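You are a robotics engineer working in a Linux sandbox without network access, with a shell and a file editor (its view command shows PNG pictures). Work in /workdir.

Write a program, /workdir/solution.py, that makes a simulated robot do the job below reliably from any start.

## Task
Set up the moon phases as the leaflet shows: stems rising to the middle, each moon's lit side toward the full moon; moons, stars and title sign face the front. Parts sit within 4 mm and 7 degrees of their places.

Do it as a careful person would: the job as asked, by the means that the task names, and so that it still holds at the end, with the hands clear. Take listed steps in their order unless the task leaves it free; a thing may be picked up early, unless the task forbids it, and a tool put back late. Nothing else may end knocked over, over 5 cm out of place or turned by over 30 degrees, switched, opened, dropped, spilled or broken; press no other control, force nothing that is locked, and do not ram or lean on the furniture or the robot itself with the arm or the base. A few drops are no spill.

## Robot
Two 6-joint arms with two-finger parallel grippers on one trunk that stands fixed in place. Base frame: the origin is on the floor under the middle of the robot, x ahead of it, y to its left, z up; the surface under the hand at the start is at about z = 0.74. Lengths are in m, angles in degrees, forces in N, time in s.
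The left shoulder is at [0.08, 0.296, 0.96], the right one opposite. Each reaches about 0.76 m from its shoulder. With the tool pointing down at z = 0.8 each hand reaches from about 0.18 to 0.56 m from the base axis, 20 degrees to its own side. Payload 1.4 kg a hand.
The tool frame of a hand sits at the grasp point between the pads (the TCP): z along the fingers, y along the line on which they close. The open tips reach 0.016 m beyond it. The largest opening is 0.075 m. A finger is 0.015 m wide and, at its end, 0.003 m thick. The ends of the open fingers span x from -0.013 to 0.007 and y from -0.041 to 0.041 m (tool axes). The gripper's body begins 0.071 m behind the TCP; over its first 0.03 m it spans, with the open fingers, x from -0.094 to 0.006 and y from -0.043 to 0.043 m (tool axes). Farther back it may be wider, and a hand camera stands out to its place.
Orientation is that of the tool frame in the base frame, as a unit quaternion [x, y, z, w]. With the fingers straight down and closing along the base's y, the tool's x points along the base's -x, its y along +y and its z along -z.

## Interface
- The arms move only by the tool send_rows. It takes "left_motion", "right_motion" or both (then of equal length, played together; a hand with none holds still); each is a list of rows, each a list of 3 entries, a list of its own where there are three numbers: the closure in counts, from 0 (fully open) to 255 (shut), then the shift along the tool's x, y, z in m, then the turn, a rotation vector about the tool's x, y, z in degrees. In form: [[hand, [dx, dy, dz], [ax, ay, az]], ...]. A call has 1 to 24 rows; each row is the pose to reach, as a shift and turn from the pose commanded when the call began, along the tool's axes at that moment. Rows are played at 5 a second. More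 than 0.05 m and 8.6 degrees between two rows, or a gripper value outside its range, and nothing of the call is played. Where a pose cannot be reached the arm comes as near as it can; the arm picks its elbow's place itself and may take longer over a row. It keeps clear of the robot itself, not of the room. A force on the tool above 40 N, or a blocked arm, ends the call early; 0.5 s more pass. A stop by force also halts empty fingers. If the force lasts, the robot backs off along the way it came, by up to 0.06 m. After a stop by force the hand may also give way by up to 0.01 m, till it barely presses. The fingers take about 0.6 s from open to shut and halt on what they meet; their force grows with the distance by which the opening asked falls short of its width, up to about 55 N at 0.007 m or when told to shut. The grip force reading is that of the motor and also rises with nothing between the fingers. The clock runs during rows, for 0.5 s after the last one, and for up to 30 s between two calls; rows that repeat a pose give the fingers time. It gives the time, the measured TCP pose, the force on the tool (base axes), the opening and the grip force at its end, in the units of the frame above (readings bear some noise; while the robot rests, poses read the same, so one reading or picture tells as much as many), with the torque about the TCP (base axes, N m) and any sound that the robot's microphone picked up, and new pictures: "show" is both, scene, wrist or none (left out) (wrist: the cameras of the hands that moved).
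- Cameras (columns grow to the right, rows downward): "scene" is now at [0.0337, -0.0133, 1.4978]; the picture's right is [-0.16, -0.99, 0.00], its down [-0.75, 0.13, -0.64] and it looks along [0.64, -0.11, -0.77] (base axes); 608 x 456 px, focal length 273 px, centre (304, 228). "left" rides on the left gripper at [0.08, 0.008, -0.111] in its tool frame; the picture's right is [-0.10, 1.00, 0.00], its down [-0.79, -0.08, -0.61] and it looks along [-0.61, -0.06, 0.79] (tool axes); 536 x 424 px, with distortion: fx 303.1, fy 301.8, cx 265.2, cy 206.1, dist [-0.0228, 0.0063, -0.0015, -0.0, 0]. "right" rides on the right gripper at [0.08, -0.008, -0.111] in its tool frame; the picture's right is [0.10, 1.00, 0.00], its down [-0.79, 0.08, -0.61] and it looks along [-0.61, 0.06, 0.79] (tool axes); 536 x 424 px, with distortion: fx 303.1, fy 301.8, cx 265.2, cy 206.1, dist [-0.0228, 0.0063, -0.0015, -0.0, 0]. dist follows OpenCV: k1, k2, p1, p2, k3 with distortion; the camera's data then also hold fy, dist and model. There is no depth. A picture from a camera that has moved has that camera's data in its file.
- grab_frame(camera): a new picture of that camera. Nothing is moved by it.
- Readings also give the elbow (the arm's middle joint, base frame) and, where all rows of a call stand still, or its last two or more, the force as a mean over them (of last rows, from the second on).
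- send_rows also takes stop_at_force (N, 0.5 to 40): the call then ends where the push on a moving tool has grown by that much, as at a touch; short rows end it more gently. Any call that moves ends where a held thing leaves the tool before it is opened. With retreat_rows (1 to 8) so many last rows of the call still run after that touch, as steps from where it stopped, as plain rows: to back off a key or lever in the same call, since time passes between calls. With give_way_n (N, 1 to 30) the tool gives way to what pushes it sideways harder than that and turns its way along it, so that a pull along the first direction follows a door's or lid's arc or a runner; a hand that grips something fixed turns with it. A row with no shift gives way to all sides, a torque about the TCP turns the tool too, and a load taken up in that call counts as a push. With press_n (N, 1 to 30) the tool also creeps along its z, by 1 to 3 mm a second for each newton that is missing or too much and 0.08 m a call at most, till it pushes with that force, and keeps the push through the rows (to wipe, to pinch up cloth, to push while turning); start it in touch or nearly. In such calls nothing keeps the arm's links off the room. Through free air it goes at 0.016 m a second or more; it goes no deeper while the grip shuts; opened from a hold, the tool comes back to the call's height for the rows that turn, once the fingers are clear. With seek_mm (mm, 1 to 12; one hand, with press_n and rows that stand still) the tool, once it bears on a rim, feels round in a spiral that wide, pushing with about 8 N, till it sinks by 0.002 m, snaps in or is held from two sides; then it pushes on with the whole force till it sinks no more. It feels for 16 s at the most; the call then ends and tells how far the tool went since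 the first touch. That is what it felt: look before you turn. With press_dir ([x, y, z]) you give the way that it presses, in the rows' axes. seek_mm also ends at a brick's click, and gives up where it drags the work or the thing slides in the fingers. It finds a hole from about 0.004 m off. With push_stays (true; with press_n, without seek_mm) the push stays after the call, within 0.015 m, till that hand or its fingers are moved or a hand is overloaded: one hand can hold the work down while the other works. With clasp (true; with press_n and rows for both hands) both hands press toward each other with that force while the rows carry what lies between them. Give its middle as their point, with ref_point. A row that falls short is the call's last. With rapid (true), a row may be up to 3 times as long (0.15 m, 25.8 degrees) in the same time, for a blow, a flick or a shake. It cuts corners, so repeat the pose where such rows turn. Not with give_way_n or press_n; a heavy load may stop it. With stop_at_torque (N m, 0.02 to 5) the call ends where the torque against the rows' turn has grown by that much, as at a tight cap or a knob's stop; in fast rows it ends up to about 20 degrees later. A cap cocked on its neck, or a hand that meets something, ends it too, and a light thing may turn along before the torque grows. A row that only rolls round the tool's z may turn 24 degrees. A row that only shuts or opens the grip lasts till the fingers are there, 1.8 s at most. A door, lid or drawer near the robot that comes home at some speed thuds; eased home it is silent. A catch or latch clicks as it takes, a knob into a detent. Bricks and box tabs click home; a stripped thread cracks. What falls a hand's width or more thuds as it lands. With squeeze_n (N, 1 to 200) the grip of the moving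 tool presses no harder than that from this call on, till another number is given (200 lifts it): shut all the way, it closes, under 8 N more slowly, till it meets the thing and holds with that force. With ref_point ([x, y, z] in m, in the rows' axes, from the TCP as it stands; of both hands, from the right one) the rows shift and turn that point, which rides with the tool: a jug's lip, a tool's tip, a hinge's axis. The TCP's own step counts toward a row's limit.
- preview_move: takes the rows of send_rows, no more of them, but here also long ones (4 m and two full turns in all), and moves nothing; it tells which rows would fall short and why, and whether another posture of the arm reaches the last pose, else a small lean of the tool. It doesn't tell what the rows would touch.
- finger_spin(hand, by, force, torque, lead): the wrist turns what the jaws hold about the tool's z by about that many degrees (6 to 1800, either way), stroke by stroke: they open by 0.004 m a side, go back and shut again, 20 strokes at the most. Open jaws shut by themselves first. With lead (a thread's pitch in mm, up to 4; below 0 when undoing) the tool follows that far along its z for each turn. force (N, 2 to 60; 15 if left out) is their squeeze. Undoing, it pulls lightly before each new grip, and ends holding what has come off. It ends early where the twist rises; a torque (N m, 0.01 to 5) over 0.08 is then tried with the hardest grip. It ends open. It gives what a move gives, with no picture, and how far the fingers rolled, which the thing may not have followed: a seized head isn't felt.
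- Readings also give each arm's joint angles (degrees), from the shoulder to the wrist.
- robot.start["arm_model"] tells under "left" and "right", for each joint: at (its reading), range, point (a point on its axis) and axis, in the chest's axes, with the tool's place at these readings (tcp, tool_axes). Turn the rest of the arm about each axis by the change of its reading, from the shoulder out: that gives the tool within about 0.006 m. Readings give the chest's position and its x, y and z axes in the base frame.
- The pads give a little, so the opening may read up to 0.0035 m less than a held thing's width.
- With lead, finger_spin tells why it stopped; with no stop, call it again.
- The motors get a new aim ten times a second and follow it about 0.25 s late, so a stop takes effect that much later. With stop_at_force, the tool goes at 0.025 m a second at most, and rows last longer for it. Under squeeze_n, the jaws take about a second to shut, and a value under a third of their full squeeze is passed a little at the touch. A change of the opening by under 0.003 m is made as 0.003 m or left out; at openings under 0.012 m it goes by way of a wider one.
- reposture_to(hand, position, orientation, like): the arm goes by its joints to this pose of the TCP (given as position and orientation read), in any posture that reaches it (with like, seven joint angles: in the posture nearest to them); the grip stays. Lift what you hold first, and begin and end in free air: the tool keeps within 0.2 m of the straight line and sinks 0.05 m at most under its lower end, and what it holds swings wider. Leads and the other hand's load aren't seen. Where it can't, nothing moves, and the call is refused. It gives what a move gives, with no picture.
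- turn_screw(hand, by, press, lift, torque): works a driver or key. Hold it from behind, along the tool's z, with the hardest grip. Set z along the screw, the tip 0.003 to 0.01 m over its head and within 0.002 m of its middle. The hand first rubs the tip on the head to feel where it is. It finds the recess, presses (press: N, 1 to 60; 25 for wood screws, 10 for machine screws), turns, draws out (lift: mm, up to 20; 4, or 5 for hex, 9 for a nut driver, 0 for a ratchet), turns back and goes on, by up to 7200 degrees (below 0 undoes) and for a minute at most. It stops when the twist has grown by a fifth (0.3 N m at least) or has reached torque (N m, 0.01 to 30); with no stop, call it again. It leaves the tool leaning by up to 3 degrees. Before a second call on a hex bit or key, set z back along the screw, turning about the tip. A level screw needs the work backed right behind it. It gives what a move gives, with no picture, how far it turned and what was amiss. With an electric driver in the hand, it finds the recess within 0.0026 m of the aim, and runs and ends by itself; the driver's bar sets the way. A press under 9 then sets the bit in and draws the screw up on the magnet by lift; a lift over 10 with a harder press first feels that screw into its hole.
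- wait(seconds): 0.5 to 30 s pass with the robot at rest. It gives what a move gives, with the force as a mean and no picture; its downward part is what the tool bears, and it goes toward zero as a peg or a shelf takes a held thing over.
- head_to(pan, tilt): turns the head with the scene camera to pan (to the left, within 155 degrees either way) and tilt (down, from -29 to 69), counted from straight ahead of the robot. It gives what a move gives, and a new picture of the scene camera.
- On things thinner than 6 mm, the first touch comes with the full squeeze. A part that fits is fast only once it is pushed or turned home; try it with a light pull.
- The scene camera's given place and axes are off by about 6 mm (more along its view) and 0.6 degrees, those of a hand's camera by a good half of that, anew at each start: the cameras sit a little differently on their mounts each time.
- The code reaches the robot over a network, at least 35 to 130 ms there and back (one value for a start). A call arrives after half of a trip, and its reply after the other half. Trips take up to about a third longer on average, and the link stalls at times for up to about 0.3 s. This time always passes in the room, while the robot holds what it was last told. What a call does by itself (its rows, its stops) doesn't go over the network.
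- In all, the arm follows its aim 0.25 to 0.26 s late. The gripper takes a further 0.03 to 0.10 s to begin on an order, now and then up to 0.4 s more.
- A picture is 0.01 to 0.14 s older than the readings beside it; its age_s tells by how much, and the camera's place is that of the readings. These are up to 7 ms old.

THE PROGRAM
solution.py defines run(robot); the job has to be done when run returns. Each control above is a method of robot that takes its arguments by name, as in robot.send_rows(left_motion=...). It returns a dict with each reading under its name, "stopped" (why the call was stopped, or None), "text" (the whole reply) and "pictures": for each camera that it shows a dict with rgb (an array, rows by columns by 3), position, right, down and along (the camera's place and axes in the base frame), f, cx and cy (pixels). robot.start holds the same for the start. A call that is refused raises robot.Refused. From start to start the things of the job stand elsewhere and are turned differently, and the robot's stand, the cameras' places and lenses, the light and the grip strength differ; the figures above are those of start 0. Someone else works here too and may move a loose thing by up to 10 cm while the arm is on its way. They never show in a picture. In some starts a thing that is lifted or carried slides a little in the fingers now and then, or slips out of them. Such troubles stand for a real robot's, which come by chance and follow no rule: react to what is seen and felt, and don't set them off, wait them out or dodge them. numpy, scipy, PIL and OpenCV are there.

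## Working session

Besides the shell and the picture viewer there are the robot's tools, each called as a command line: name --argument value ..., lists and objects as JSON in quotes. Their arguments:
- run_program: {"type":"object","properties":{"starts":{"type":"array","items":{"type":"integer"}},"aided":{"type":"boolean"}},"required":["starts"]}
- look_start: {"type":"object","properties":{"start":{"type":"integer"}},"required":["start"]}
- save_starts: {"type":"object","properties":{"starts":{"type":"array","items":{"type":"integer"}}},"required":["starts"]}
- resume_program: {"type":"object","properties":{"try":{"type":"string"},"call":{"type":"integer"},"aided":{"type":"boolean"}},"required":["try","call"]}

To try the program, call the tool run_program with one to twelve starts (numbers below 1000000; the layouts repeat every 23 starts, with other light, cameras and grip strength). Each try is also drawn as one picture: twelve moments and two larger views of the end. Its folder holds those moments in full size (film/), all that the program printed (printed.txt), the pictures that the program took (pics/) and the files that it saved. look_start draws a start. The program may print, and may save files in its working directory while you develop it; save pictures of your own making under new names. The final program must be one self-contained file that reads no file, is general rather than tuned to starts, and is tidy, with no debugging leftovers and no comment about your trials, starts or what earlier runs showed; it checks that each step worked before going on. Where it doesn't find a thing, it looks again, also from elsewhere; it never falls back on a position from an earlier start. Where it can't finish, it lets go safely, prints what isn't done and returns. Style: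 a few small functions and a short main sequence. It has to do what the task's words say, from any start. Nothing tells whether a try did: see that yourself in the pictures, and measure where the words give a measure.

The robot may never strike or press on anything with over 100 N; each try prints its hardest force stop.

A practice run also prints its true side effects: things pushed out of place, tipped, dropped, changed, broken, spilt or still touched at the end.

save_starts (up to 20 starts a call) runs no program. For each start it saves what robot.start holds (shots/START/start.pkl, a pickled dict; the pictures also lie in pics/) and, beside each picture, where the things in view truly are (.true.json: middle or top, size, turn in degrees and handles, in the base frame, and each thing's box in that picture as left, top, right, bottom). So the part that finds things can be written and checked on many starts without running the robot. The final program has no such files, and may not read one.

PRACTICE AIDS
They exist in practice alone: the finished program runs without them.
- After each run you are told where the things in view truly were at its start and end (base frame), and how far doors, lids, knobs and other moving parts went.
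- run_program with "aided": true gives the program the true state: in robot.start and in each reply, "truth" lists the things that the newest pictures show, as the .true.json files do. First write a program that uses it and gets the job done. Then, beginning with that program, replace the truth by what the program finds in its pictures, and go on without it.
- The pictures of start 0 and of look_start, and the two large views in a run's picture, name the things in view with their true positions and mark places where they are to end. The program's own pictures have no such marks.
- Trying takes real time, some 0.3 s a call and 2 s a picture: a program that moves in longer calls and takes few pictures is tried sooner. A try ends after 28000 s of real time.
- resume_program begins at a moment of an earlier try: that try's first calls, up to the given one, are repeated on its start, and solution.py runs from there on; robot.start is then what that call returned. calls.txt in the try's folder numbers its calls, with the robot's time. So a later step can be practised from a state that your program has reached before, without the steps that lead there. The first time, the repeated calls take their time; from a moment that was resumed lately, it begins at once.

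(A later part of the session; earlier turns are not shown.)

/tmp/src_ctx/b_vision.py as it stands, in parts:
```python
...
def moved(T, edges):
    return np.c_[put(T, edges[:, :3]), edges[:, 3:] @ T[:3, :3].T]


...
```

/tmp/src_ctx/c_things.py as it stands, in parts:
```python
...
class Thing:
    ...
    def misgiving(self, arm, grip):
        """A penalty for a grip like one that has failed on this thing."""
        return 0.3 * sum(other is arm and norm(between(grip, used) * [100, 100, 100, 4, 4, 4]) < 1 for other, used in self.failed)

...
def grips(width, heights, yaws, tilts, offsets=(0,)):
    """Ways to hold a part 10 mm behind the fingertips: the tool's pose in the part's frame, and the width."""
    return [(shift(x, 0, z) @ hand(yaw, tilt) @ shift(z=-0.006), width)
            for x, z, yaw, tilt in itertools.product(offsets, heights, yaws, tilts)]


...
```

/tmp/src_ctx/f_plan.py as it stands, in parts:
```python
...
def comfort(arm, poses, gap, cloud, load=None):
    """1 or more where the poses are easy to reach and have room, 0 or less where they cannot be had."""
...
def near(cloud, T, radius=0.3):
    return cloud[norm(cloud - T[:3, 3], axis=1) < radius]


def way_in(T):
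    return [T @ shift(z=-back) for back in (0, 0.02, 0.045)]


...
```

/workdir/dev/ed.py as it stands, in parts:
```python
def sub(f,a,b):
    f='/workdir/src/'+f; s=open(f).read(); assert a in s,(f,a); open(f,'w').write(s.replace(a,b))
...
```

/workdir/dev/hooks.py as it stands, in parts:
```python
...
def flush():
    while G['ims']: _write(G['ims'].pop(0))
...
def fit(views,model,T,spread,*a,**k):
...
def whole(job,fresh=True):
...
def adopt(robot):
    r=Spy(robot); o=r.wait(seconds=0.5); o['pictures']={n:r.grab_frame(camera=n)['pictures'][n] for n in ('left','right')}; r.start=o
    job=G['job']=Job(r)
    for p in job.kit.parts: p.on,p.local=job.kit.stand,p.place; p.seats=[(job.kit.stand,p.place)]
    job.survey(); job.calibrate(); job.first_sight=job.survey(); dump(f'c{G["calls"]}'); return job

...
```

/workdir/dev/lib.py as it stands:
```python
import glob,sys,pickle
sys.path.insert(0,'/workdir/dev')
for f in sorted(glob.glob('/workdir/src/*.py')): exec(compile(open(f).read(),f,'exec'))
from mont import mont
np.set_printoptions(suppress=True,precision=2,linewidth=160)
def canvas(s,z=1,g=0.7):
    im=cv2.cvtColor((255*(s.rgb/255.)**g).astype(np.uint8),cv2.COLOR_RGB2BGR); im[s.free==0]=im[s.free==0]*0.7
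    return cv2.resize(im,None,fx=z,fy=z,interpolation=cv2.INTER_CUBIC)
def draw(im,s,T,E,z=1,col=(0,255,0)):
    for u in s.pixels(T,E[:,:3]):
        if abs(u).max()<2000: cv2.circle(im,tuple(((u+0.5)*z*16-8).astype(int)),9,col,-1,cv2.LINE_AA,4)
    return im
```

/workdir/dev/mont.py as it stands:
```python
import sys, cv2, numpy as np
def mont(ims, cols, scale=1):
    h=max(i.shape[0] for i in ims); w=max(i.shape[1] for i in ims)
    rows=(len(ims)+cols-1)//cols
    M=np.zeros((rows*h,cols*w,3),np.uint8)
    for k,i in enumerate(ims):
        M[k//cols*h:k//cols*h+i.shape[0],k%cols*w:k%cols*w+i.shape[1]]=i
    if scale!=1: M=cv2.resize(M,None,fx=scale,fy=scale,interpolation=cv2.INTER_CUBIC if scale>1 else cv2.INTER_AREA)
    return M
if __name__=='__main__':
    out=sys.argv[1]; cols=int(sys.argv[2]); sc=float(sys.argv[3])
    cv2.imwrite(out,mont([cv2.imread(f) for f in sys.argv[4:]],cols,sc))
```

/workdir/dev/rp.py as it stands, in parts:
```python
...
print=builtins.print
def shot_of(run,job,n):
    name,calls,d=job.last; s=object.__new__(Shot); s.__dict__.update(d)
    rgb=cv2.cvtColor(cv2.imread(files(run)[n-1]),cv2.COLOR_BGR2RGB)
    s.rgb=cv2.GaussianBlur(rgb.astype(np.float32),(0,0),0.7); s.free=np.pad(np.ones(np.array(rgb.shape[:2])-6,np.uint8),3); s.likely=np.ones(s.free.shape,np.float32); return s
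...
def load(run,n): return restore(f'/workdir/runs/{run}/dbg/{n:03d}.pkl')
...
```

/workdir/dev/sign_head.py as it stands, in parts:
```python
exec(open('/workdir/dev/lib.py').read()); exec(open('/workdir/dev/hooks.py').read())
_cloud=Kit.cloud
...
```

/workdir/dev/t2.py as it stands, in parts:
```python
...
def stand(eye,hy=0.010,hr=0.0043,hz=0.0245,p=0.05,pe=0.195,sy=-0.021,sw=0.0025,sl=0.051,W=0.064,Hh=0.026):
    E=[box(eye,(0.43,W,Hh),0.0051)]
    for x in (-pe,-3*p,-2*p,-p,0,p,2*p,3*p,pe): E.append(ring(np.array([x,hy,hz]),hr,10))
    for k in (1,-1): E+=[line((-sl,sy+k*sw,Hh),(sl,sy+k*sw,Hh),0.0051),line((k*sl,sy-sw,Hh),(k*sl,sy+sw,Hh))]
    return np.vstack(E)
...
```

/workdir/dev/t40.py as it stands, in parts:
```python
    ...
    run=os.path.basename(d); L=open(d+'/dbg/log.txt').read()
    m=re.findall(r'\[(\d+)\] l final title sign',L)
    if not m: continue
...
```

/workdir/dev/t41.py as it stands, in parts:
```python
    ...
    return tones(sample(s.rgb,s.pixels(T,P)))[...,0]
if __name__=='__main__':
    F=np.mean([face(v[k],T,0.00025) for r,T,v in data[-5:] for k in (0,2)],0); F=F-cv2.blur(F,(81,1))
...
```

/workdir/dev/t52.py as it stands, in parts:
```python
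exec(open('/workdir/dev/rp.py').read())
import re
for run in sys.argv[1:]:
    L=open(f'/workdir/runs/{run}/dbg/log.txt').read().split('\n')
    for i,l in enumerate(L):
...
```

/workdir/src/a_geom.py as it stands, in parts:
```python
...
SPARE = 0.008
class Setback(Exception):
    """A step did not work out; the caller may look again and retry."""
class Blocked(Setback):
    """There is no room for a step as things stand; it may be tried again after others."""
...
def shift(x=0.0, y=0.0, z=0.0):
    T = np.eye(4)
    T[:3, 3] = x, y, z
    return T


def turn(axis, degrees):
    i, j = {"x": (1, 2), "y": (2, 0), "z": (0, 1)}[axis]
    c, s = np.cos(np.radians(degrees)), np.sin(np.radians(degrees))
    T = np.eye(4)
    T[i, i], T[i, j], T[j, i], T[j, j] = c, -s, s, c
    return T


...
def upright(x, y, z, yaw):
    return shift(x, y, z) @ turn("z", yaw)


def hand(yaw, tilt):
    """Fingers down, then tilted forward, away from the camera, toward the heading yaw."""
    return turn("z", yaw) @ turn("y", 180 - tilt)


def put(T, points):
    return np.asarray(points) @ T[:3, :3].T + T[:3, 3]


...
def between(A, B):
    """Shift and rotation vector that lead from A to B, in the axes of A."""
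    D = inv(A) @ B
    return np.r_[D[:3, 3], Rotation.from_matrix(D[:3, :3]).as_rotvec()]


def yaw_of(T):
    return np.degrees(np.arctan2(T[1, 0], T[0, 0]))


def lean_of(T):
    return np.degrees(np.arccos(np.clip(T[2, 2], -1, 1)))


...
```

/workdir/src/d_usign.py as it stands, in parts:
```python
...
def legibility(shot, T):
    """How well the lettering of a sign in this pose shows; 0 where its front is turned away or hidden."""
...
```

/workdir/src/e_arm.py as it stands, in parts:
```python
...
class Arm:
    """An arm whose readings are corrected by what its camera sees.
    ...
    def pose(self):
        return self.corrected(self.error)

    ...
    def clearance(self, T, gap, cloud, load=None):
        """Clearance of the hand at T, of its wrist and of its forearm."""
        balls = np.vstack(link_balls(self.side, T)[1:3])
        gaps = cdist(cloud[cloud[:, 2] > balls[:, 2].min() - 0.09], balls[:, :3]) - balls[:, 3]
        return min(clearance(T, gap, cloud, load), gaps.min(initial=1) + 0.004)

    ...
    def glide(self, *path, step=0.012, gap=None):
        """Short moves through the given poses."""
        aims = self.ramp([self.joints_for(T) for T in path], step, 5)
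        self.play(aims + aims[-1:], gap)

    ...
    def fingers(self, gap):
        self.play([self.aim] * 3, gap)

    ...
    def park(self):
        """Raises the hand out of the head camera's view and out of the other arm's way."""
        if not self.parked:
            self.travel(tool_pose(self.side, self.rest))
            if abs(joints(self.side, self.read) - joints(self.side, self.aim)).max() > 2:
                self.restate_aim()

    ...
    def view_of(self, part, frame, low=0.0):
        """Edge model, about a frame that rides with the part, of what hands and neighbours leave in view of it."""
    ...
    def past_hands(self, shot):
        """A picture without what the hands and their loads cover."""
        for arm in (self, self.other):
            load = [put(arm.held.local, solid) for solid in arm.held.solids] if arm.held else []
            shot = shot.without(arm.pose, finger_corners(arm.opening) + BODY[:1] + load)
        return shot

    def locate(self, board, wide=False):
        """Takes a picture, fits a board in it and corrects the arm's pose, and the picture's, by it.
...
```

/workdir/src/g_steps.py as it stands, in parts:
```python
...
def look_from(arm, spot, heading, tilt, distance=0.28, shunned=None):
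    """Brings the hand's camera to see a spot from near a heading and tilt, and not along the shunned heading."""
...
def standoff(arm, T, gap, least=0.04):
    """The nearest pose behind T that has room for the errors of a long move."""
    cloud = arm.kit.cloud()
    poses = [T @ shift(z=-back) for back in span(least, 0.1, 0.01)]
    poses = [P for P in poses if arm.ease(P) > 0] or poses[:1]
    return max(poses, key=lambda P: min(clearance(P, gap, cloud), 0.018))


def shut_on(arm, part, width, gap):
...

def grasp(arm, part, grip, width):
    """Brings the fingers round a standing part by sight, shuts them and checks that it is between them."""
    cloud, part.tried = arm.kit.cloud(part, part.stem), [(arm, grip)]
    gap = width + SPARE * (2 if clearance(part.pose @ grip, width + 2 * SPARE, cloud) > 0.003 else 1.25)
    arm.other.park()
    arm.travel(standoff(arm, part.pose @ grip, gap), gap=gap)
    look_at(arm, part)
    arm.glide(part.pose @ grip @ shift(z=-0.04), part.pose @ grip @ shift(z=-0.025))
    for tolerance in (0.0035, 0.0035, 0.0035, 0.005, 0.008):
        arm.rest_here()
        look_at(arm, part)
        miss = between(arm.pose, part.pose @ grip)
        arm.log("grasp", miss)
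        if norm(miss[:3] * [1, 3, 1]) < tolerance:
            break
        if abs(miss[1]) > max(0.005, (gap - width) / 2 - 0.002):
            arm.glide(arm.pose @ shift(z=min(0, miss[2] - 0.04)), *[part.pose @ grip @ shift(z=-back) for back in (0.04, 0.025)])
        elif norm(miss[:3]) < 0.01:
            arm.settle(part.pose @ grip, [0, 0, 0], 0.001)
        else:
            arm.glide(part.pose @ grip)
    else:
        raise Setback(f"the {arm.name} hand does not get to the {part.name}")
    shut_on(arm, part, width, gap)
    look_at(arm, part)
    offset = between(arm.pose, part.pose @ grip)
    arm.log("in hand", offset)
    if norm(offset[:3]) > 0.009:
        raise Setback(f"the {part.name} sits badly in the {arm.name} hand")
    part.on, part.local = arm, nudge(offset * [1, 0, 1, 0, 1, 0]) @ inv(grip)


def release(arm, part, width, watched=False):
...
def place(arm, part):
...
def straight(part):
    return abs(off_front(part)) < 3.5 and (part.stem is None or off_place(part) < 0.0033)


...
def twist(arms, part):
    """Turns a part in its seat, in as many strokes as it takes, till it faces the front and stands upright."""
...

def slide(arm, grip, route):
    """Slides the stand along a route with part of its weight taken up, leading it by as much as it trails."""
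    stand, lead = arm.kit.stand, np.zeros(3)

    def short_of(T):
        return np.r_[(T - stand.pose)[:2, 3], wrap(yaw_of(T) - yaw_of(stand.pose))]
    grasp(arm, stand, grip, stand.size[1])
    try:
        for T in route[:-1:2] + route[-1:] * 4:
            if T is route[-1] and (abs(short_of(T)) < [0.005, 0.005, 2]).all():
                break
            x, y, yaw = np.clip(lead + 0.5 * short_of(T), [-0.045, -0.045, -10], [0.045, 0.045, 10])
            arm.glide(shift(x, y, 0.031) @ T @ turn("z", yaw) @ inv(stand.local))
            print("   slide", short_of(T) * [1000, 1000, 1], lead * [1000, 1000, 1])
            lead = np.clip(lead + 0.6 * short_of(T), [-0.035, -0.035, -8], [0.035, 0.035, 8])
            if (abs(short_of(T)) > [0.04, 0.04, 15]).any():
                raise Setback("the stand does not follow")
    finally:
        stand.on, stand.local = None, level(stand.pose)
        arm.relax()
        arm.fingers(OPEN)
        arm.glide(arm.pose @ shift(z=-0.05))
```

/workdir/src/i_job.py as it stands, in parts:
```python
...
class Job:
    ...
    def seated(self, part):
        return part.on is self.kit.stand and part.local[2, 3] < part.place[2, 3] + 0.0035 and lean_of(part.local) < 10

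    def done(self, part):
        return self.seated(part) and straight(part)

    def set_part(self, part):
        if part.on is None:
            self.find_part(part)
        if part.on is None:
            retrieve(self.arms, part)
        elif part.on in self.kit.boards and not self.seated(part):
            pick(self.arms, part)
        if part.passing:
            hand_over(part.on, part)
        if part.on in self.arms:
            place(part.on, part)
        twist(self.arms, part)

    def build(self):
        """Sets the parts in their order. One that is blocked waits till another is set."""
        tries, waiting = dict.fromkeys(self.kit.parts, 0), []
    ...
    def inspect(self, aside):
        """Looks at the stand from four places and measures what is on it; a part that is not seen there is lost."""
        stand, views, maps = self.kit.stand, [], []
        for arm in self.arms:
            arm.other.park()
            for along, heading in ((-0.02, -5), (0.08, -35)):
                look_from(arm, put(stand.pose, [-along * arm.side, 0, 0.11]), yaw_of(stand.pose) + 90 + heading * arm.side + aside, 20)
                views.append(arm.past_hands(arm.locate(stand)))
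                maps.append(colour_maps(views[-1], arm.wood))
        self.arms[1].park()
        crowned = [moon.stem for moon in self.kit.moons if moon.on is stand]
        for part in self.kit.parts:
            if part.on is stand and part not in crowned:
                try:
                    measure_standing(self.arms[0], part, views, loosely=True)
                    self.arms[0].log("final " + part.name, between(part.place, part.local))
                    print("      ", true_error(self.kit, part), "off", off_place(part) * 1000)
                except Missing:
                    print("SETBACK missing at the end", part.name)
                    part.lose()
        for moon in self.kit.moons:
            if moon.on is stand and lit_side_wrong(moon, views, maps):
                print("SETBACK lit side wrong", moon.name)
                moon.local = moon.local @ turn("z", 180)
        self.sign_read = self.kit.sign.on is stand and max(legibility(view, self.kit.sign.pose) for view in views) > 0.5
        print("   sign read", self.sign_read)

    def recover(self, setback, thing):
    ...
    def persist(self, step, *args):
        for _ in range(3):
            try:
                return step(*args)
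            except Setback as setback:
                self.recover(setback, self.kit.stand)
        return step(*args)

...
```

```bash
cd /workdir && cat src/f_plan.py; sed -n '/def relax/,/def [a-z_]*(self/p;/def fingers/,/def [a-z_]*(self/p' src/e_arm.py; sed -n '/^def grips/,/^def /p' src/c_things.py
```

```text
# ---------------------------------------------------------------- choosing grips


def comfort(arm, poses, gap, cloud, load=None):
    """1 or more where the poses are easy to reach and have room, 0 or less where they cannot be had."""
    score = min(arm.ease(np.array(poses)).min() / 10, 1.3)
    for T in poses:
        if score > 0:
            score = min(score, (arm.clearance(T, gap, cloud, load) + 0.002) / 0.011)
    return score


def blindness(arm, T, spot, cloud):
    """A penalty for a spot that the hand's camera would not see well."""
    camera = T @ arm.mount
    ray = put(inv(camera), spot)
    P = put(inv(camera), cloud)
    share = P @ ray / (ray @ ray)
    ahead = (share > 0) & (share < 1 - 0.02 / norm(ray))
    free = norm(P - share[:, None] * ray, axis=1)[ahead].min(initial=1)
    return max(0, np.degrees(np.arctan2(-ray[1], ray[2])) - 27) / 6 + max(0, 0.012 - free) / 0.012


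def near(cloud, T, radius=0.3):
    return cloud[norm(cloud - T[:3, 3], axis=1) < radius]


def way_in(T):
    return [T @ shift(z=-back) for back in (0, 0.02, 0.045)]


def pick_options(arm, part, grip, width, cloud):
    """The best comfort with which a part can be lifted in this grip, and the part's turn for it."""
    options = []
    for yaw in range(0, 360, 10) if part.period == 0 else [0]:
        T = part.pose @ turn("z", yaw) @ grip
        score = comfort(arm, way_in(T) + [shift(z=0.03) @ T], width + SPARE, cloud)
        if score > 0:
            score *= 1 - 0.5 * min(blindness(arm, T, put(T, [0, 0, 0.02]), cloud), 1)
        options.append((score - 0.002 * abs(joints(arm.side, T)[4:]).sum(), yaw))
    return max(options)


def place_options(arm, part, grip, width, cloud):
    """The best merit with which a part can be set in, and by how much it is then turned from its place."""
    options, place = [], arm.kit.stand.pose @ part.place
    for yaw in [0] if part.lean else range(-180, 180, 10):
        T = place @ turn("z", yaw) @ turn("x", part.lean) @ grip
        over = shift(z=part.depth + 0.015) @ T
        score = comfort(arm, way_in(T) + [over], width + SPARE, cloud)
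        if score > 0:
            left = abs(wrap(yaw, part.period)) if part.period else 0
            hidden = blindness(arm, shift(z=part.depth + 0.004) @ T, put(place, [0, 0, part.depth - 0.004]), cloud)
            score -= min(hidden, 1) + 0.25 * (left > 0) + left / 400 + 0.002 * abs(joints(arm.side, T)[4:]).sum()
        else:
            score = -3 + min(arm.ease(np.array([T, over])).min() / 10, clearance(T, width + SPARE, cloud) / 0.005, 0)
        options.append((score, yaw))
    return max(options)


def plan_transfer(arms, part):
    """The arm, grip, width and turn that take a part to its place most comfortably."""
    kit, best = arms[0].kit, (-3, None)
    cloud = kit.cloud(part)
    here, there = near(cloud, part.pose), near(kit.cloud(part, part.stem), kit.stand.pose @ part.place)
    for arm, (grip, width) in itertools.product(arms, part.grips):
        picking, pick_yaw = pick_options(arm, part, grip, width, here)
        if picking > 0:
            placing = place_options(arm, part, grip, width, there)[0]
            merit = (min(picking, placing) + 0.3 * (picking + placing) - lean_of(grip @ turn("y", 180)) / 150
                     - grip[2, 3] * 2 - part.misgiving(arm, grip))
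            if merit > best[0]:
                best = merit, (arm, grip, width, pick_yaw)
    if best[1] is None:
        raise Blocked(f"no grip takes the {part.name} to its place")
    arms[0].merit = best[0]
    return best[1]


def plan_twist(arms, part, angle):
    """The arm, grip and swing that turn a part in its seat by the angle, or as far toward it as can be."""
    cloud, best = near(arms[0].kit.cloud(part, part.stem), part.pose), (-9, None)
    for arm, (grip, width) in itertools.product(arms, part.grips):
        start = min(comfort(arm, way_in(part.pose @ grip), width + SPARE, cloud), 1)
        hidden = min(blindness(arm, part.pose @ grip, put(part.pose, [0, 0, part.middle]), cloud), 1)
        for total in (angle, angle - part.period * np.sign(angle)):
            score = start
            for swing in span(0, total, 10)[1:]:
                if score > 0:
                    score = min(score, comfort(arm, way_in(part.pose @ turn("z", swing) @ grip), width + SPARE, cloud))
                left = abs(wrap(angle - swing, part.period))
                merit = (score - 0.4 * (left > 1) - left / 90 - abs(swing) / 900 - 0.3 * hidden
                         - lean_of(grip @ turn("y", 180)) / 150 - 5 * width - part.misgiving(arm, grip))
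                if score > 0 and left < max(0.9 * abs(angle), 1) and merit > best[0]:
                    best = merit, (arm, grip, width, swing)
    if best[1] is None:
        raise Blocked(f"no grip turns the {part.name} to the front")
    arms[0].merit = best[0]
    return best[1]
    def relax(self):
        """Aims at where the hand is, so that it pushes no more."""
        self.lag = np.zeros(6)
        self.play(self.ramp([joints(self.side, self.read)], 0.008, 3))

    def settle(self, goal, tip, tolerance=0.0006):
    def fingers(self, gap):
        self.play([self.aim] * 3, gap)

    def draw_up(self, height):
def grips(width, heights, yaws, tilts, offsets=(0,)):
    """Ways to hold a part 10 mm behind the fingertips: the tool's pose in the part's frame, and the width."""
    return [(shift(x, 0, z) @ hand(yaw, tilt) @ shift(z=-0.006), width)
            for x, z, yaw, tilt in itertools.product(offsets, heights, yaws, tilts)]


def passing_grips(width, heights, yaws, depth, frame=np.eye(4)):
```

```bash
cd /workdir && cat > dev/t53.py <<'EOF'
exec(open('/workdir/dev/rp.py').read())
import re
def located(run,ns):
    V=[]
    for n in ns:
        j=load(run,n); s=shot_of(run,j,n); a=[a for a in j.arms if a.name==j.last[0]][0]; a.look=lambda: s
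        V.append(a.past_hands(a.locate(j.kit.stand)))
    return j,V
def leans(j,V,arm):
    sign=j.kit.sign; P=j.kit.stand.pose@sign.place@shift(z=0.004); out=[]
    base=arm.view_of(sign,j.kit.stand.pose@sign.place,0.010)
    model=lambda eye: moved(shift(z=-0.004),base(eye+[0,0,0.004]))
    for l in (-6,0,6):
        T,q=fit(V,model,P,[0.001,0.0002,0.0002,8,0.2,0.5],(3,2,2),start=P@turn('x',l)); out.append((q,np.degrees(between(P,T)[3])))
    return '%5.1f '%max(out)[1]+' '.join('(%.2f %4.1f)'%o for o in out)
if __name__=='__main__':
  for run in sys.argv[1:]:
    L=open(f'/workdir/runs/{run}/dbg/log.txt').read()
    n=int(re.findall(r'\[(\d+)\] l final title',L)[-1]); m=[x for x in re.findall(r'\[(\d+)\] (.) stands',L) if int(x[0])<n][-1]
    try:
        j,V=located(run,range(n-3,n+1)); a=leans(j,V,j.arms[0])
        j,V=located(run,(int(m[0])-1,int(m[0]))); b=leans(j,V,j.arms[0])
        print(run,a,'|',b,flush=True)
    except Exception as e: print(run,'skip',repr(e)[:80])
EOF
python dev/t53.py 056_start19 059_start21 059_start22 059_start3 065_start231 065_start240 067_start237 067_start242 067_start243 067_start245 067_start247 073_start230 073_start233 073_start235 073_start239 073_start241 076_start248 076_start249 076_start250 076_start251 076_start252 076_start262
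```

```text
  [0] l stand q 0.83 [ 0.1  1.5 -2.3 -0.1  0.6  0.3]
  [0] l stand q 0.82 [-0.4 -0.4  1.   0.1 -0.   0.1]
  [0] r stand q 0.85 [-0.2  2.1  1.1 -0.1 -0.3 -0.3]
  [0] r stand q 0.82 [ 0.7  0.9  1.4  0.1 -0.3 -0.3]
  [0] r stand q 0.66 [-1.   0.8 -0.3 -0.3  0.3  0.4]
  [0] l stand q 0.75 [-0.1 -0.  -0.5  0.  -0.1 -0. ]
056_start19   7.6 (0.50 -1.1) (0.50 -1.1) (0.92  7.6) |   8.4 (0.44 -6.2) (0.39 -0.2) (0.73  8.4)
  [0] l stand q 0.78 [-3.9 -4.2 -0.4  0.   0.3 -0.2]
  [0] l stand q 0.81 [0.5 0.1 3.9 0.2 0.1 0.1]
  [0] r stand q 0.78 [-3.1 -1.7  0.4 -0.2 -1.  -0.6]
  [0] r stand q 0.80 [ 1.  -0.2  1.1  0.1 -0.2 -0.1]
  [0] r stand q 0.73 [-0.3  0.7  1.2 -1.   0.6  0.5]
  [0] l stand q 0.81 [ 0.1 -0.1 -0.3  0.1 -0.  -0. ]
059_start21   6.7 (0.48 -1.6) (0.48 -1.6) (0.93  6.7) |   8.5 (0.47 -3.8) (0.59 -0.0) (0.69  8.5)
  [0] l stand q 0.79 [-0.3  1.3 -0.6 -0.3 -0.4  0. ]
  [0] l stand q 0.73 [-1.  -1.7  0.7 -0.  -0.2 -0. ]
  [0] r stand q 0.84 [ 0.5  1.3  0.7  0.2  0.3 -0.2]
  [0] r stand q 0.81 [-0.4  1.   0.7 -0.  -0.  -0. ]
  [0] r stand q 0.70 [ 0.6 -1.3  0.7 -1.   0.7 -0.2]
  [0] r stand q 0.72 [ 1.1  0.1 -1.2  0.5 -0.7  0.5]
059_start22   0.0 (0.50 -9.5) (0.94  0.0) (0.59  9.8) |   0.0 (0.00  0.0) (0.00  0.0) (0.00  0.0)
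  [0] l stand q 0.85 [-2.8  2.5 -1.1  0.3 -0.2 -0.1]
  [0] l stand q 0.83 [-1.1 -1.   0.6  0.2 -0.1  0.2]
  [0] r stand q 0.86 [ 0.6 -2.   0.3  0.2  0.2  0.2]
  [0] r stand q 0.88 [-0.6  3.1  0.8 -0.   0.  -0.3]
  [0] l stand q 0.84 [ 0.3 -1.   0.4  0.5  0.  -0.1]
  [0] l stand q 0.77 [ 0.4 -0.4 -1.   0.4 -0.   0.1]
059_start3  -0.0 (0.52 -10.2) (0.95 -0.0) (0.52  9.9) |   0.1 (0.89  0.1) (0.91  0.1) (0.91  0.1)
  [0] l stand q 0.75 [ 0.5 -0.1 -0.1  0.6  0.1 -0.3]
  [0] l stand q 0.81 [-0.2 -0.4 -0.1 -0.2  0.1  0.3]
  [0] r stand q 0.75 [-1.9 -0.1  0.6 -0.4 -0.4 -0.6]
  [0] r stand q 0.73 [-0.8 -0.4  1.8  0.3 -0.2 -0.2]
  [0] r stand q 0.72 [-0.9  0.7  0.1 -0.6  0.5  0.4]
  [0] l stand q 0.76 [-0.2 -0.1 -0.7  0.  -0.4  0.1]
065_start231   7.6 (0.47 -1.2) (0.48 -1.2) (0.92  7.6) |   8.7 (0.41 -4.4) (0.55 -0.8) (0.81  8.7)
  [0] l stand q 0.80 [-2.1 -1.1  1.1 -0.1  0.  -0.2]
  [0] l stand q 0.80 [-2.2 -0.4  1.8  0.3 -0.2  0.2]
  [0] r stand q 0.80 [-3.2  0.4  2.7  0.2 -0.5  0.4]
  [0] r stand q 0.76 [ 1.3  0.6  0.4 -0.2  0.3 -0.3]
  [0] l stand q 0.66 [ 0.1 -0.3 -0.7  0.4  0.2  0.2]
  [0] r stand q 0.71 [ 0.5 -0.  -0.1 -0.2  0.1  0. ]
065_start240   9.3 (0.49 -0.9) (0.48 -0.9) (0.96  9.3) |   5.5 (0.47 -3.3) (0.66  4.8) (0.71  5.5)
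  [0] l stand q 0.73 [ 1.4  2.6 -2.4 -0.2 -0.6  0. ]
  [0] l stand q 0.69 [-1.2  0.8 -1.3  0.8 -0.1  0.1]
  [0] r stand q 0.74 [-2.8  0.7 -3.1 -0.6 -0.8 -0.4]
  [0] r stand q 0.74 [-0.4  0.9  1.7 -0.5 -0.8 -0.3]
  [0] r stand q 0.66 [-1.9  0.5  1.2 -0.6  1.   0.4]
  [0] l stand q 0.77 [-0.4 -0.4 -0.1 -0.1  0.   0. ]
067_start237   7.2 (0.47 -2.0) (0.47 -2.0) (0.95  7.2) |   9.3 (0.22 -4.9) (0.67  0.1) (0.83  9.3)
  [0] l stand q 0.79 [ 0.  -0.6  0.  -0.3  0.   0.2]
  [0] l stand q 0.85 [-0.4 -1.1 -1.1  0.2 -0.   0.1]
  [0] r stand q 0.82 [-0.3  1.5  0.4 -0.4 -0.4  0.1]
  [0] r stand q 0.83 [-1.1  2.6  0.9  0.2 -0.2 -0.3]
  [0] l stand q 0.82 [-0.6  0.6 -0.2  0.2 -0.1  0. ]
  [0] r stand q 0.78 [ 0.1 -0.3 -0.3 -0.1 -0.  -0.1]
067_start242   0.2 (0.50 -9.1) (0.94  0.2) (0.55  9.8) |  -0.0 (0.52 -8.0) (0.96 -0.0) (0.64  9.8)
  [0] l stand q 0.82 [-1.3  4.  -2.2 -0.1 -0.3  0.4]
  [0] l stand q 0.78 [ 0.8 -0.9  1.   0.4 -0.2  0.3]
  [0] r stand q 0.82 [ 0.1  0.3 -1.1  0.2  0.  -0. ]
  [0] r stand q 0.81 [-1.1  0.6  1.2  0.1 -0.3 -0.1]
  [0] l stand q 0.78 [-1.7  5.3  0.1 -0.4 -0.2  0.2]
  [0] l stand q 0.66 [ 0.7 -7.4 -0.1  0.4  0.2 -0.4]
067_start243   9.8 (0.48 -0.0) (0.48 -0.0) (0.93  9.8) |  -6.5 (0.56 -6.5) (0.50  4.0) (0.41  3.5)
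  [0] l stand q 0.85 [ 2.1  0.   3.9  0.1  0.1 -0.7]
  [0] l stand q 0.82 [-1.  -0.1  0.4  0.3  0.   0.2]
  [0] r stand q 0.90 [ 1.  -3.7  0.4  0.9 -0.1 -0.2]
  [0] r stand q 0.87 [ 0.5  2.   0.7 -0.5 -0.2 -0. ]
  [0] r stand q 0.85 [-0.3  1.2  0.7 -0.  -0.1 -0.1]
  [0] r stand q 0.76 [-1.2  1.8 -2.1  0.3 -0.3 -0.1]
067_start245  -0.0 (0.95 -0.0) (0.95 -0.0) (0.51 10.2) |   4.1 (0.61 -8.2) (0.51  2.0) (0.73  4.1)
  [0] l stand q 0.79 [ 2.   0.7 -0.3 -0.2  0.1 -0.2]
  [0] l stand q 0.80 [-1.1 -0.6  1.5 -0.  -0.1  0. ]
  [0] r stand q 0.78 [-1.9 -1.3  0.4  0.2 -0.7  0.1]
  [0] r stand q 0.77 [-2.5 -0.1 -1.3 -0.4 -0.3 -0.4]
  [0] r stand q 0.72 [-0.9 -0.8  1.5  0.9  0.3 -0.6]
  [0] r stand q 0.69 [-0.3  1.8 -0.7 -0.7  0.1  0.4]
067_start247   9.0 (0.52 -0.3) (0.52 -0.2) (0.96  9.0) |  -6.9 (0.89 -6.9) (0.40  1.5) (0.38  1.4)
  [0] l stand q 0.80 [ 1.3 -3.  -1.1  0.2 -1.8  0.1]
  [0] l stand q 0.82 [-2.6 -2.5  0.7  0.7  0.1 -0.1]
  [0] r stand q 0.81 [-1.5  0.6 -0.1  0.   0.1 -0.2]
  [0] r stand q 0.83 [-2.8  2.  -0.6  0.2 -0.3 -0.1]
  [0] r stand q 0.71 [-0.8 -0.6 -1.5  0.2 -0.2 -0.7]
  [0] l stand q 0.78 [ 0.3 -0.4  0.1  0.1  0.  -0.1]
073_start230   0.1 (0.49 -9.2) (0.95  0.1) (0.52  9.7) |  -0.4 (0.74 -8.3) (0.78 -0.4) (0.53  9.3)
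  [0] l stand q 0.85 [ 0.1  0.7 -1.1 -0.1 -0.1 -0. ]
  [0] l stand q 0.83 [-0.1 -1.   0.5  0.3 -0.4  0.2]
  [0] r stand q 0.84 [-2.1  1.6  0.3  0.3  0.  -0.1]
  [0] r stand q 0.80 [ 1.2  1.1  1.5 -0.4 -0.4 -0. ]
  [0] r stand q 0.75 [-0.8  0.2 -0.4 -0.4 -0.2  0.1]
  [0] l stand q 0.75 [ 0.3  0.2 -0.3  0.2 -0.2  0. ]
073_start233  -0.3 (0.54 -10.0) (0.98 -0.3) (0.54  9.5) |  -0.4 (0.51 -9.9) (0.93 -0.4) (0.44  9.2)
  [0] l stand q 0.86 [-0.1 -1.7  0.3 -0.1  0.4  0. ]
  [0] l stand q 0.87 [-2.8 -1.  -0.1  0.2 -0.2  0.4]
  [0] r stand q 0.86 [-5.5  3.5  2.3  0.2  0.1  0.2]
  [0] r stand q 0.86 [ 1.3 -0.3  0.4  0.  -0.  -0.3]
  [0] l stand q 0.80 [-0.9 -0.9 -0.3  0.1  0.1  0.1]
  [0] r stand q 0.75 [-0.4 -0.1 -0.1  0.  -0.1  0. ]
073_start235  -0.3 (0.49 -9.7) (0.96 -0.3) (0.57  9.5) |  -0.3 (0.64 -9.3) (0.83 -0.3) (0.52  9.0)
  [0] l stand q 0.89 [-0.5  1.1  0.3  0.1  0.4 -0. ]
  [0] l stand q 0.88 [ 0.3 -0.5  1.6 -0.   0.   0.3]
  [0] r stand q 0.88 [-0.7 -1.1 -2.   0.4  0.   0.3]
  [0] r stand q 0.87 [ 0.5  2.3  2.3  0.2 -0.  -0.4]
  [0] l stand q 0.78 [-0.3 -0.5  0.6  0.4  0.   0.2]
  [0] l stand q 0.75 [-0.1 -0.6 -0.6  0.   0.1 -0.2]
073_start239  -0.2 (0.53 -10.0) (0.96 -0.2) (0.56  9.6) |  -2.5 (0.94 -2.5) (0.94 -2.1) (0.84 -0.7)
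  [0] l stand q 0.82 [-3.7 -0.5 -2.3  0.   0.1 -0.1]
  [0] l stand q 0.83 [ 0.  -0.1  1.6  0.1  0.   0.2]
  [0] r stand q 0.82 [-2.9 -1.4  1.2 -0.3 -0.1 -0.4]
  [0] r stand q 0.79 [ 0.1 -0.6  0.9  0.4  0.1 -0.1]
  [0] r stand q 0.77 [-1.  -0.5  0.3 -0.2 -0.2  0. ]
  [0] l stand q 0.74 [ 0.4 -0.1  0.   0.  -0.   0. ]
073_start241  -0.4 (0.49 -10.1) (0.95 -0.4) (0.56  9.5) |  -0.3 (0.41 -7.2) (0.73 -0.3) (0.43  6.6)
  [0] l stand q 0.76 [-2.  -0.7 -0.2  0.2 -0.2 -0. ]
  [0] l stand q 0.76 [-1.  -2.3 -0.5  0.3 -0.1  0.2]
  [0] r stand q 0.73 [1.  0.2 0.1 0.5 0.1 0.2]
  [0] r stand q 0.73 [-1.3  0.8  0.7 -0.1 -0.6 -0.3]
  [0] l stand q 0.64 [-0.6 -0.5 -0.7  0.5  0.2 -0.1]
  [0] r stand q 0.71 [-0.1 -0.3  0.2 -0.1  0.   0. ]
076_start248   8.6 (0.49 -1.7) (0.49 -1.8) (0.96  8.6) |   6.5 (0.54 -2.9) (0.55 -2.9) (0.81  6.5)
  [0] l stand q 0.84 [-0.4  2.2 -2.4 -0.1  0.1  0.1]
  [0] l stand q 0.85 [-0.3 -0.5  0.4  0.2 -0.4  0.1]
  [0] r stand q 0.82 [-0.7  1.1  0.4 -0.2 -0.4 -0.1]
  [0] r stand q 0.78 [-0.8  0.5  2.  -0.  -0.4 -0.1]
  [0] r stand q 0.69 [ 0.3  0.  -0.3 -0.2  0.2  0.2]
  [0] l stand q 0.80 [ 0.3 -0.1 -0.8  0.2 -0.1 -0.1]
076_start249  -0.3 (0.51 -10.1) (0.96 -0.3) (0.55  9.7) |  -0.7 (0.32 -6.0) (0.92 -0.7) (0.48  8.5)
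  [0] l stand q 0.81 [ 0.5 -1.7  0.8  0.4 -0.1 -0.6]
  [0] l stand q 0.81 [-1.  -1.3  0.9 -0.2 -0.   0.3]
  [0] r stand q 0.83 [-0.9  0.1  1.4 -0.4  0.8 -0. ]
  [0] r stand q 0.82 [-1.   0.7  1.5  0.3 -0.1 -0.3]
  [0] r stand q 0.68 [-0.9 -0.2  0.2 -0.1 -0.3  0.3]
  [0] l stand q 0.70 [-0.2  0.1  0.4  0.1  0.1 -0.1]
076_start250  -0.5 (0.52 -10.1) (0.95 -0.5) (0.53  9.2) |  -0.2 (0.44 -5.0) (0.79 -0.2) (0.36  7.6)
  [0] l stand q 0.84 [-0.2 -1.1 -2.3 -0.4  0.2 -0. ]
  [0] l stand q 0.89 [-0.5 -0.5  1.5  0.3 -0.   0.3]
  [0] r stand q 0.87 [-1.4  0.3  2.7 -0.4 -0.4 -0.2]
  [0] r stand q 0.85 [ 1.5 -1.2  1.2 -0.1 -0.1  0. ]
  [0] r stand q 0.71 [-0.7  0.6  0.7 -0.3 -0.2 -0.1]
  [0] l stand q 0.87 [ 0.3 -0.  -0.5  0.1 -0.1 -0.1]
076_start251  -0.6 (0.51 -10.1) (0.96 -0.6) (0.57  9.2) |  -0.3 (0.63 -7.8) (0.90 -0.3) (0.40  6.8)
  [0] l stand q 0.87 [ 0.5  3.1 -0.6 -0.6  0.1  0. ]
  [0] l stand q 0.84 [-1.  -0.6  0.6  0.4 -0.   0.4]
  [0] r stand q 0.82 [ 2.3 -0.1  2.1  0.1  0.4  0.1]
  [0] r stand q 0.78 [-0.1  1.  -0.   0.1  0.1 -0.1]
  [0] l stand q 0.85 [-0.7 -1.4 -1.   0.2 -0.2 -0.1]
  [0] l stand q 0.79 [-1.7 -1.5  0.1 -0.5  0.1  0.6]
076_start252  -0.2 (0.93 -0.2) (0.93 -0.2) (0.51 10.6) |   0.8 (0.64 -8.8) (0.93  0.8) (0.37 12.2)
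  [0] l stand q 0.90 [ 0.3  2.1  1.4  0.1 -0.1 -0.4]
  [0] l stand q 0.88 [-1.2 -1.   0.7  0.1 -0.   0.2]
  [0] r stand q 0.87 [ 1.6 -1.  -0.6  0.3  0.4  0. ]
  [0] r stand q 0.86 [-1.   1.8  2.3 -0.1 -0.2 -0. ]
  [0] l stand q 0.78 [-0.6 -1.  -0.8  0.5 -0.3 -0.3]
  [0] l stand q 0.75 [-1.8 -0.9 -0.4 -0.6  0.3  0.8]
076_start262  -0.2 (0.54 -10.3) (0.95 -0.2) (0.53  9.7) |   0.7 (0.93  0.7) (0.78  2.4) (0.79  2.4)
```

```bash
cd /workdir && sed -n '/^class Thing/,/^class Board/p' src/c_things.py; sed -n '/    def play/,/    def ramp/p' src/e_arm.py | head -60; sed -n '/    def clearance/,/    def [a-z]*(self/p' src/e_arm.py
```

```text
class Thing:
    """Something that stands on the table, rests on another thing or rides in a hand."""
    lean = 0

    def __init__(self, name):
        self.name, self.on, self.local, self.stem = name, None, None, None
        self.passing, self.last_seen, self.seats, self.tried, self.failed = False, None, [], [], []

    def misgiving(self, arm, grip):
        """A penalty for a grip like one that has failed on this thing."""
        return 0.3 * sum(other is arm and norm(between(grip, used) * [100, 100, 100, 4, 4, 4]) < 1 for other, used in self.failed)

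    def lose(self):
        self.last_seen, self.on, self.local, self.passing = self.pose, None, None, False

    @property
    def pose(self):
        return self.local if self.on is None else self.on.pose @ self.local

    @property
    def known(self):
        return self.local is not None and getattr(self.on, "known", True)


class Board(Thing):
    def play(self, aims, gap=None):
        """Sends a list of aims as rows. A stop or a pose out of reach is a setback."""
        self.gap = self.gap if gap is None else min(gap, OPEN)
        for first in range(0, len(aims), 20):
            try:
                reply = self.robot.send_rows(**self.rows(aims[first:first + 20]))
            except self.robot.Refused as refusal:
                raise Setback(f"{self.name} arm: {refusal}") from None
            self.note(reply)
            self.aim = aims[first:first + 20][-1]
            trouble = reply["stopped"] or "out of reach" in reply["text"] and "a pose is out of reach"
            if self.held and (self.opening < 0.0015 or "left the tool" in reply["text"]):
                trouble = f"the {self.held.name} has slipped out"
                self.held.lose()
            if trouble:
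                self.aim, self.lag = self.read, np.zeros(6)
                raise Setback(f"{self.name} arm: {trouble}")

    def ramp(self, q, step=0.035, twist=7):
    def clearance(self, T, gap, cloud, load=None):
        """Clearance of the hand at T, of its wrist and of its forearm."""
        balls = np.vstack(link_balls(self.side, T)[1:3])
        gaps = cdist(cloud[cloud[:, 2] > balls[:, 2].min() - 0.09], balls[:, :3]) - balls[:, 3]
        return min(clearance(T, gap, cloud, load), gaps.min(initial=1) + 0.004)

    def room(self, T, gap, cloud, load=None):
```

```bash
cd /workdir && cp -r src dev/src_v2 && python - <<'EOF'
exec(open('dev/ed.py').read())
sub('c_things.py','''    """Something that stands on the table, rests on another thing or rides in a hand."""
    lean = 0
''','''    """Something that stands on the table, rests on another thing or rides in a hand."""
    lean, wedged = 0, False
''')
sub('c_things.py','''        self.last_seen, self.on, self.local, self.passing = self.pose, None, None, False
''','''        self.last_seen, self.on, self.local, self.passing, self.wedged = self.pose, None, None, False, False
''')
sub('g_steps.py','''def grasp(arm, part, grip, width):
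    """Brings the fingers round a standing part by sight, shuts them and checks that it is between them."""
    cloud, part.tried = arm.kit.cloud(part, part.stem), [(arm, grip)]
    gap = width + SPARE * (2 if clearance(part.pose @ grip, width + 2 * SPARE, cloud) > 0.003 else 1.25)
    arm.other.park()
''','''def straddle(arm, part, grip, width, gap):
    """Brings the open fingers round a standing thing by sight."""
    arm.other.park()
''')
sub('g_steps.py','''        if norm(miss[:3] * [1, 3, 1]) < tolerance:
            break
''','''        if norm(miss[:3] * [1, 3, 1]) < tolerance:
            return
''')
sub('g_steps.py','''    else:
        raise Setback(f"the {arm.name} hand does not get to the {part.name}")
    shut_on(arm, part, width, gap)
''','''    raise Setback(f"the {arm.name} hand does not get to the {part.name}")


def grasp(arm, part, grip, width):
    """Shuts the fingers on a standing part and checks that it is between them."""
    cloud, part.tried = arm.kit.cloud(part, part.stem), [(arm, grip)]
    gap = width + SPARE * (2 if clearance(part.pose @ grip, width + 2 * SPARE, cloud) > 0.003 else 1.25)
    straddle(arm, part, grip, width, gap)
    shut_on(arm, part, width, gap)
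''')
sub('g_steps.py','''def slide(arm, grip, route):''','''def slant(arm, sign, views):
    """By about how much the sign leans in its slot: not at all, or as far as it can either way."""
    place, leans = arm.kit.stand.pose @ sign.place, (0, 7, -7)
    model, play = arm.view_of(sign, place, sign.depth + 0.002), [0.001, 0.0003, 0.0002, 1.5, 0.2, 0.5]
    shares = [fit(views, model, place @ turn("x", lean), play, (3, 2, 2))[1] - 0.1 * (lean != 0) for lean in leans]
    print("   slant", np.array(shares))
    return leans[np.argmax(shares)]


def unwedge(arms, sign):
    """Closes the fingertips loosely round the top of a sign that sticks aslant in its slot, so that it settles upright."""
    arm, grip = plan_pinch(arms, sign)
    print(" unwedge", arm.name, grip[:3, 3] * 1000, grip[:3, 2], arms[0].merit)
    sign.failed.append((arm, grip))
    straddle(arm, arm.kit.stand, sign.place @ grip, 0.008, 0.022)
    arm.fingers(0.007)
    arm.fingers(0.022)
    arm.glide(arm.pose @ shift(z=-0.025), standoff(arm, arm.pose, arm.gap))
    sign.local, sign.wedged = sign.place, False


def slide(arm, grip, route):''')
s=open('src/f_plan.py').read()
s+='''

def plan_pinch(arms, sign):
    """The arm and the pose of its hand with the fingertips just over the top edge of the sign in its place."""
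    place, options = arms[0].kit.stand.pose @ sign.place, []
    cloud = near(arms[0].kit.cloud(sign), place)
    for arm, lean, (grip, _) in itertools.product(arms, (12, 16, 20, 24), grips(0, [0], (0, 180), (0, 10, 20), (-0.02, 0, 0.02))):
        grip = shift(z=sign.size[2] - 0.003) @ turn("x", lean) @ grip @ shift(z=-0.007)
        score = min(comfort(arm, way_in(place @ grip), 0.022, cloud), 1)
        if score > 0:
            options.append((score - lean_of(grip @ turn("y", 180)) / 100 - sign.misgiving(arm, grip), arm, grip))
    if not options:
        raise Blocked("no hand gets to the top of the title sign")
    arms[0].merit = max(o[0] for o in options)
    return max(options, key=lambda option: option[0])[1:]
'''
open('src/f_plan.py','w').write(s)
sub('i_job.py','''        return self.seated(part) and straight(part)
''','''        return self.seated(part) and straight(part) and not part.wedged
''')
sub('i_job.py','''            place(part.on, part)
        twist(self.arms, part)
''','''            place(part.on, part)
        if part.wedged:
            unwedge(self.arms, part)
        twist(self.arms, part)
''')
sub('i_job.py','''        self.sign_read = self.kit.sign.on is stand and max(legibility(view, self.kit.sign.pose) for view in views) > 0.5
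        print("   sign read", self.sign_read)
''','''        self.check_sign(views)

    def check_sign(self, views):
        """Notes whether the sign sticks aslant in its slot, and whether it can be read from the front."""
        sign, self.sign_read = self.kit.sign, False
        if sign.on is self.kit.stand:
            lean = slant(self.arms[0], sign, views)
            if lean:
                print("SETBACK wedged", lean)
                sign.local, sign.wedged = sign.place @ turn("x", lean), True
            self.sign_read = max(legibility(view, sign.pose) for view in views) > 0.5
        print("   sign read", self.sign_read)
''')
EOF
python dev/build.py /tmp/chk.py
cat > dev/t54.py <<'EOF'
__name__='x'; exec(open('/workdir/dev/t53.py').read())
Arm.locate=_locate
for run in sys.argv[1:]:
    L=open(f'/workdir/runs/{run}/dbg/log.txt').read()
    n=int(re.findall(r'\[(\d+)\] l final title',L)[-1])
    j,V=located(run,range(n-3,n+1)); builtins.print(run,end=' '); l=slant(j.arms[0],j.kit.sign,V)
    arm,g=plan_pinch(j.arms,j.kit.sign); builtins.print('      ',l,arm.name,(g[:3,3]*1000).round(),g[:3,2].round(2),round(j.arms[0].merit,2),'read %.2f'%max(legibility(v,j.kit.stand.pose@j.kit.sign.place@turn('x',l)) for v in V),flush=True)
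EOF
python dev/t54.py 056_start19 059_start21 059_start22 059_start3 065_start231 065_start240 067_start237 067_start243 067_start247 073_start230 073_start233 073_start239 076_start248 076_start249 076_start250 076_start251 076_start252 | paste - -
```

```text
unused in edges {'low'}
undefined set() unused names set()
unused attrs set()
2320 lines; longest 143
056_start19    slant [0.5  0.82 0.41]	       7 left [-20.  -4.  37.] [ 0.    0.34 -0.94] 0.8 read 0.85
059_start21    slant [0.48 0.82 0.37]	       7 left [-20.  -4.  37.] [ 0.    0.34 -0.94] 0.8 read 0.88
059_start22    slant [0.94 0.49 0.38]	       0 left [-20.  -4.  37.] [ 0.    0.34 -0.94] 0.8 read 0.81
059_start3    slant [0.95 0.4  0.43]	       0 left [-20.  -4.  37.] [ 0.    0.34 -0.94] 0.8 read 0.83
065_start231    slant [0.48 0.83 0.37]	       7 left [-20.  -4.  37.] [ 0.    0.34 -0.94] 0.8 read 0.89
065_start240    slant [0.48 0.87 0.39]	       7 left [-20.  -4.  37.] [ 0.    0.34 -0.94] 0.8 read 0.90
067_start237    slant [0.47 0.84 0.37]	       7 left [-20.  -4.  37.] [ 0.    0.34 -0.94] 0.8 read 0.86
067_start243    slant [0.49 0.83 0.05]	       7 left [-20.  -4.  37.] [ 0.    0.34 -0.94] 0.8 read 0.87
067_start247    slant [0.52 0.87 0.07]	       7 left [-20.  -4.  37.] [ 0.    0.34 -0.94] 0.8 read 0.85
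073_start230    slant [0.95 0.42 0.39]	       0 left [-20.  -4.  37.] [ 0.    0.34 -0.94] 0.8 read 0.89
073_start233    slant [0.98 0.43 0.44]	       0 left [-20.  -4.  37.] [ 0.    0.34 -0.94] 0.8 read 0.88
073_start239    slant [0.96 0.46 0.43]	       0 left [-20.  -4.  37.] [ 0.    0.34 -0.94] 0.8 read 0.90
076_start248    slant [0.49 0.87 0.39]	       7 left [-20.  -4.  37.] [ 0.    0.34 -0.94] 0.8 read 0.86
076_start249    slant [0.96 0.45 0.4 ]	       0 left [-20.  -4.  37.] [ 0.    0.34 -0.94] 0.8 read 0.88
076_start250    slant [0.96 0.42 0.42]	       0 left [-20.  -4.  37.] [ 0.    0.34 -0.94] 0.8 read 0.87
076_start251    slant [0.96 0.47 0.41]	       0 left [-20.  -4.  37.] [ 0.    0.34 -0.94] 0.8 read 0.87
076_start252    slant [0.93 0.41 0.37]	       0 left [-20.  -4.  37.] [ 0.    0.34 -0.94] 0.8 read 0.86
```

```bash
cd /workdir && cat > solution.py <<'EOF'
exec(open('/workdir/dev/lib.py').read()); exec(open('/workdir/dev/hooks.py').read())
def tilt_now(job,tag):
    a=job.arms[1]; job.arms[0].park(); spot=put(job.kit.stand.pose,[0.1,-0.02,0.02])
    look_from(a,spot,yaw_of(job.kit.stand.pose)+90,0,0.19); t=job.robot.grab_frame(camera=a.name).get('truth',[])
    print('SETBACK TRUE',tag,[(x['centre'],x['tilt']) for x in t if 'sign' in x['name']], 'others', max([x['tilt'] for x in t if 'sign' not in x['name']]))
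def run(robot):
    job=adopt(robot); sign=job.kit.sign
    try:
        for k in range(4):
            job.persist(job.inspect,0); tilt_now(job,'before')
            if sign.wedged:
                job.build(); tilt_now(job,'after')
            arm,grip=plan_pinch(job.arms,sign)
            straddle(arm,job.kit.stand,sign.place@shift(y=-0.005)@grip,0.008,0.022); arm.fingers(0.005); arm.fingers(0.022)
            arm.glide(arm.pose @ shift(z=-0.025), standoff(arm, arm.pose, arm.gap))
        whole(job,False)
    finally: flush()
EOF
```

```text
(no output)
```

resume_program --try "077_start3009" --call 1094 --aided true

```text
start 3009: the program ran to its end; ended at 2161 s after 413 calls; force stops 0; side effects: none; picture: runs/081_start3009/film.png
truly, at the start (base frame, m): slate stand middle [0.425, -0.031, 0.753], turned 15.0 degrees; shortest stem middle [0.423, -0.393, 0.769], turned 88.0 degrees; crescent moon middle [0.41, 0.213, 0.783], turned -100.0 degrees; short stem middle [0.49, -0.34, 0.78], turned 88.0 degrees; half moon middle [0.543, 0.262, 0.783], turned 78.0 degrees; tall stem middle [0.551, -0.452, 0.791], turned 88.0 degrees; gibbous moon middle [0.362, 0.291, 0.783], turned -100.0 degrees; tallest stem middle [0.553, -0.397, 0.802], turned 88.0 degrees; full moon middle [0.48, 0.272, 0.783], turned -100.0 degrees; tall stem middle [0.486, -0.45, 0.791], turned 88.0 degrees; gibbous moon middle [0.467, 0.193, 0.783], turned 80.0 degrees; short stem middle [0.555, -0.342, 0.78], turned 88.0 degrees; half moon middle [0.349, 0.213, 0.783], turned 80.0 degrees; shortest stem middle [0.425, -0.338, 0.769], turned 88.0 degrees; crescent moon middle [0.423, 0.291, 0.783], turned -100.0 degrees; star pin middle [0.421, -0.448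, 0.772], turned -92.0 degrees
truly, at the end (base frame, m): slate stand middle [0.334, -0.081, 0.753], turned -91.0 degrees; crescent moon middle [0.343, -0.229, 0.815], turned 88.0 degrees; half moon middle [0.345, 0.017, 0.837], turned -90.0 degrees; gibbous moon middle [0.343, -0.131, 0.858], turned 89.0 degrees; tallest stem middle [0.344, -0.081, 0.806], turned 139.0 degrees; full moon middle [0.344, -0.081, 0.88], turned -91.0 degrees; gibbous moon middle [0.345, -0.031, 0.858], turned -90.0 degrees; half moon middle [0.343, -0.179, 0.837], turned 89.0 degrees; crescent moon middle [0.345, 0.067, 0.815], turned -91.0 degrees; star pin middle [0.343, -0.276, 0.776], turned -90.0 degrees; star pin middle [0.346, 0.114, 0.776], turned 90.0 degrees; title sign middle [0.314, -0.081, 0.772], turned -91.0 degrees; moon rack middle [0.444, 0.241, 0.752], turned -99.0 degrees; stem rack middle [0.489, -0.395, 0.749], turned -92.0 degrees; slotted block middle [0.488, -0.216, 0.747], turned -81.0 degrees
[18/100] SETBACK wedged 7
[18/103] SETBACK TRUE before [] others 4
[21/130] SETBACK TRUE after [] others 4
[28/162] SETBACK wedged 7
[28/165] SETBACK TRUE before [] others 4
[32/194] SETBACK TRUE after [] others 4
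[39/236] SETBACK wedged 7
[39/239] SETBACK TRUE before [] others 4
[42/271] SETBACK TRUE after [] others 4
[51/320] SETBACK wedged 7
[59/365] SETBACK wedged 7
[66/411] CHECK ['half moon 2.3mm yaw 0 tilt 4', 'half moon 2.0mm yaw 1 tilt 3', 'crescent moon 2.7mm yaw -1 tilt 3', 'c
```

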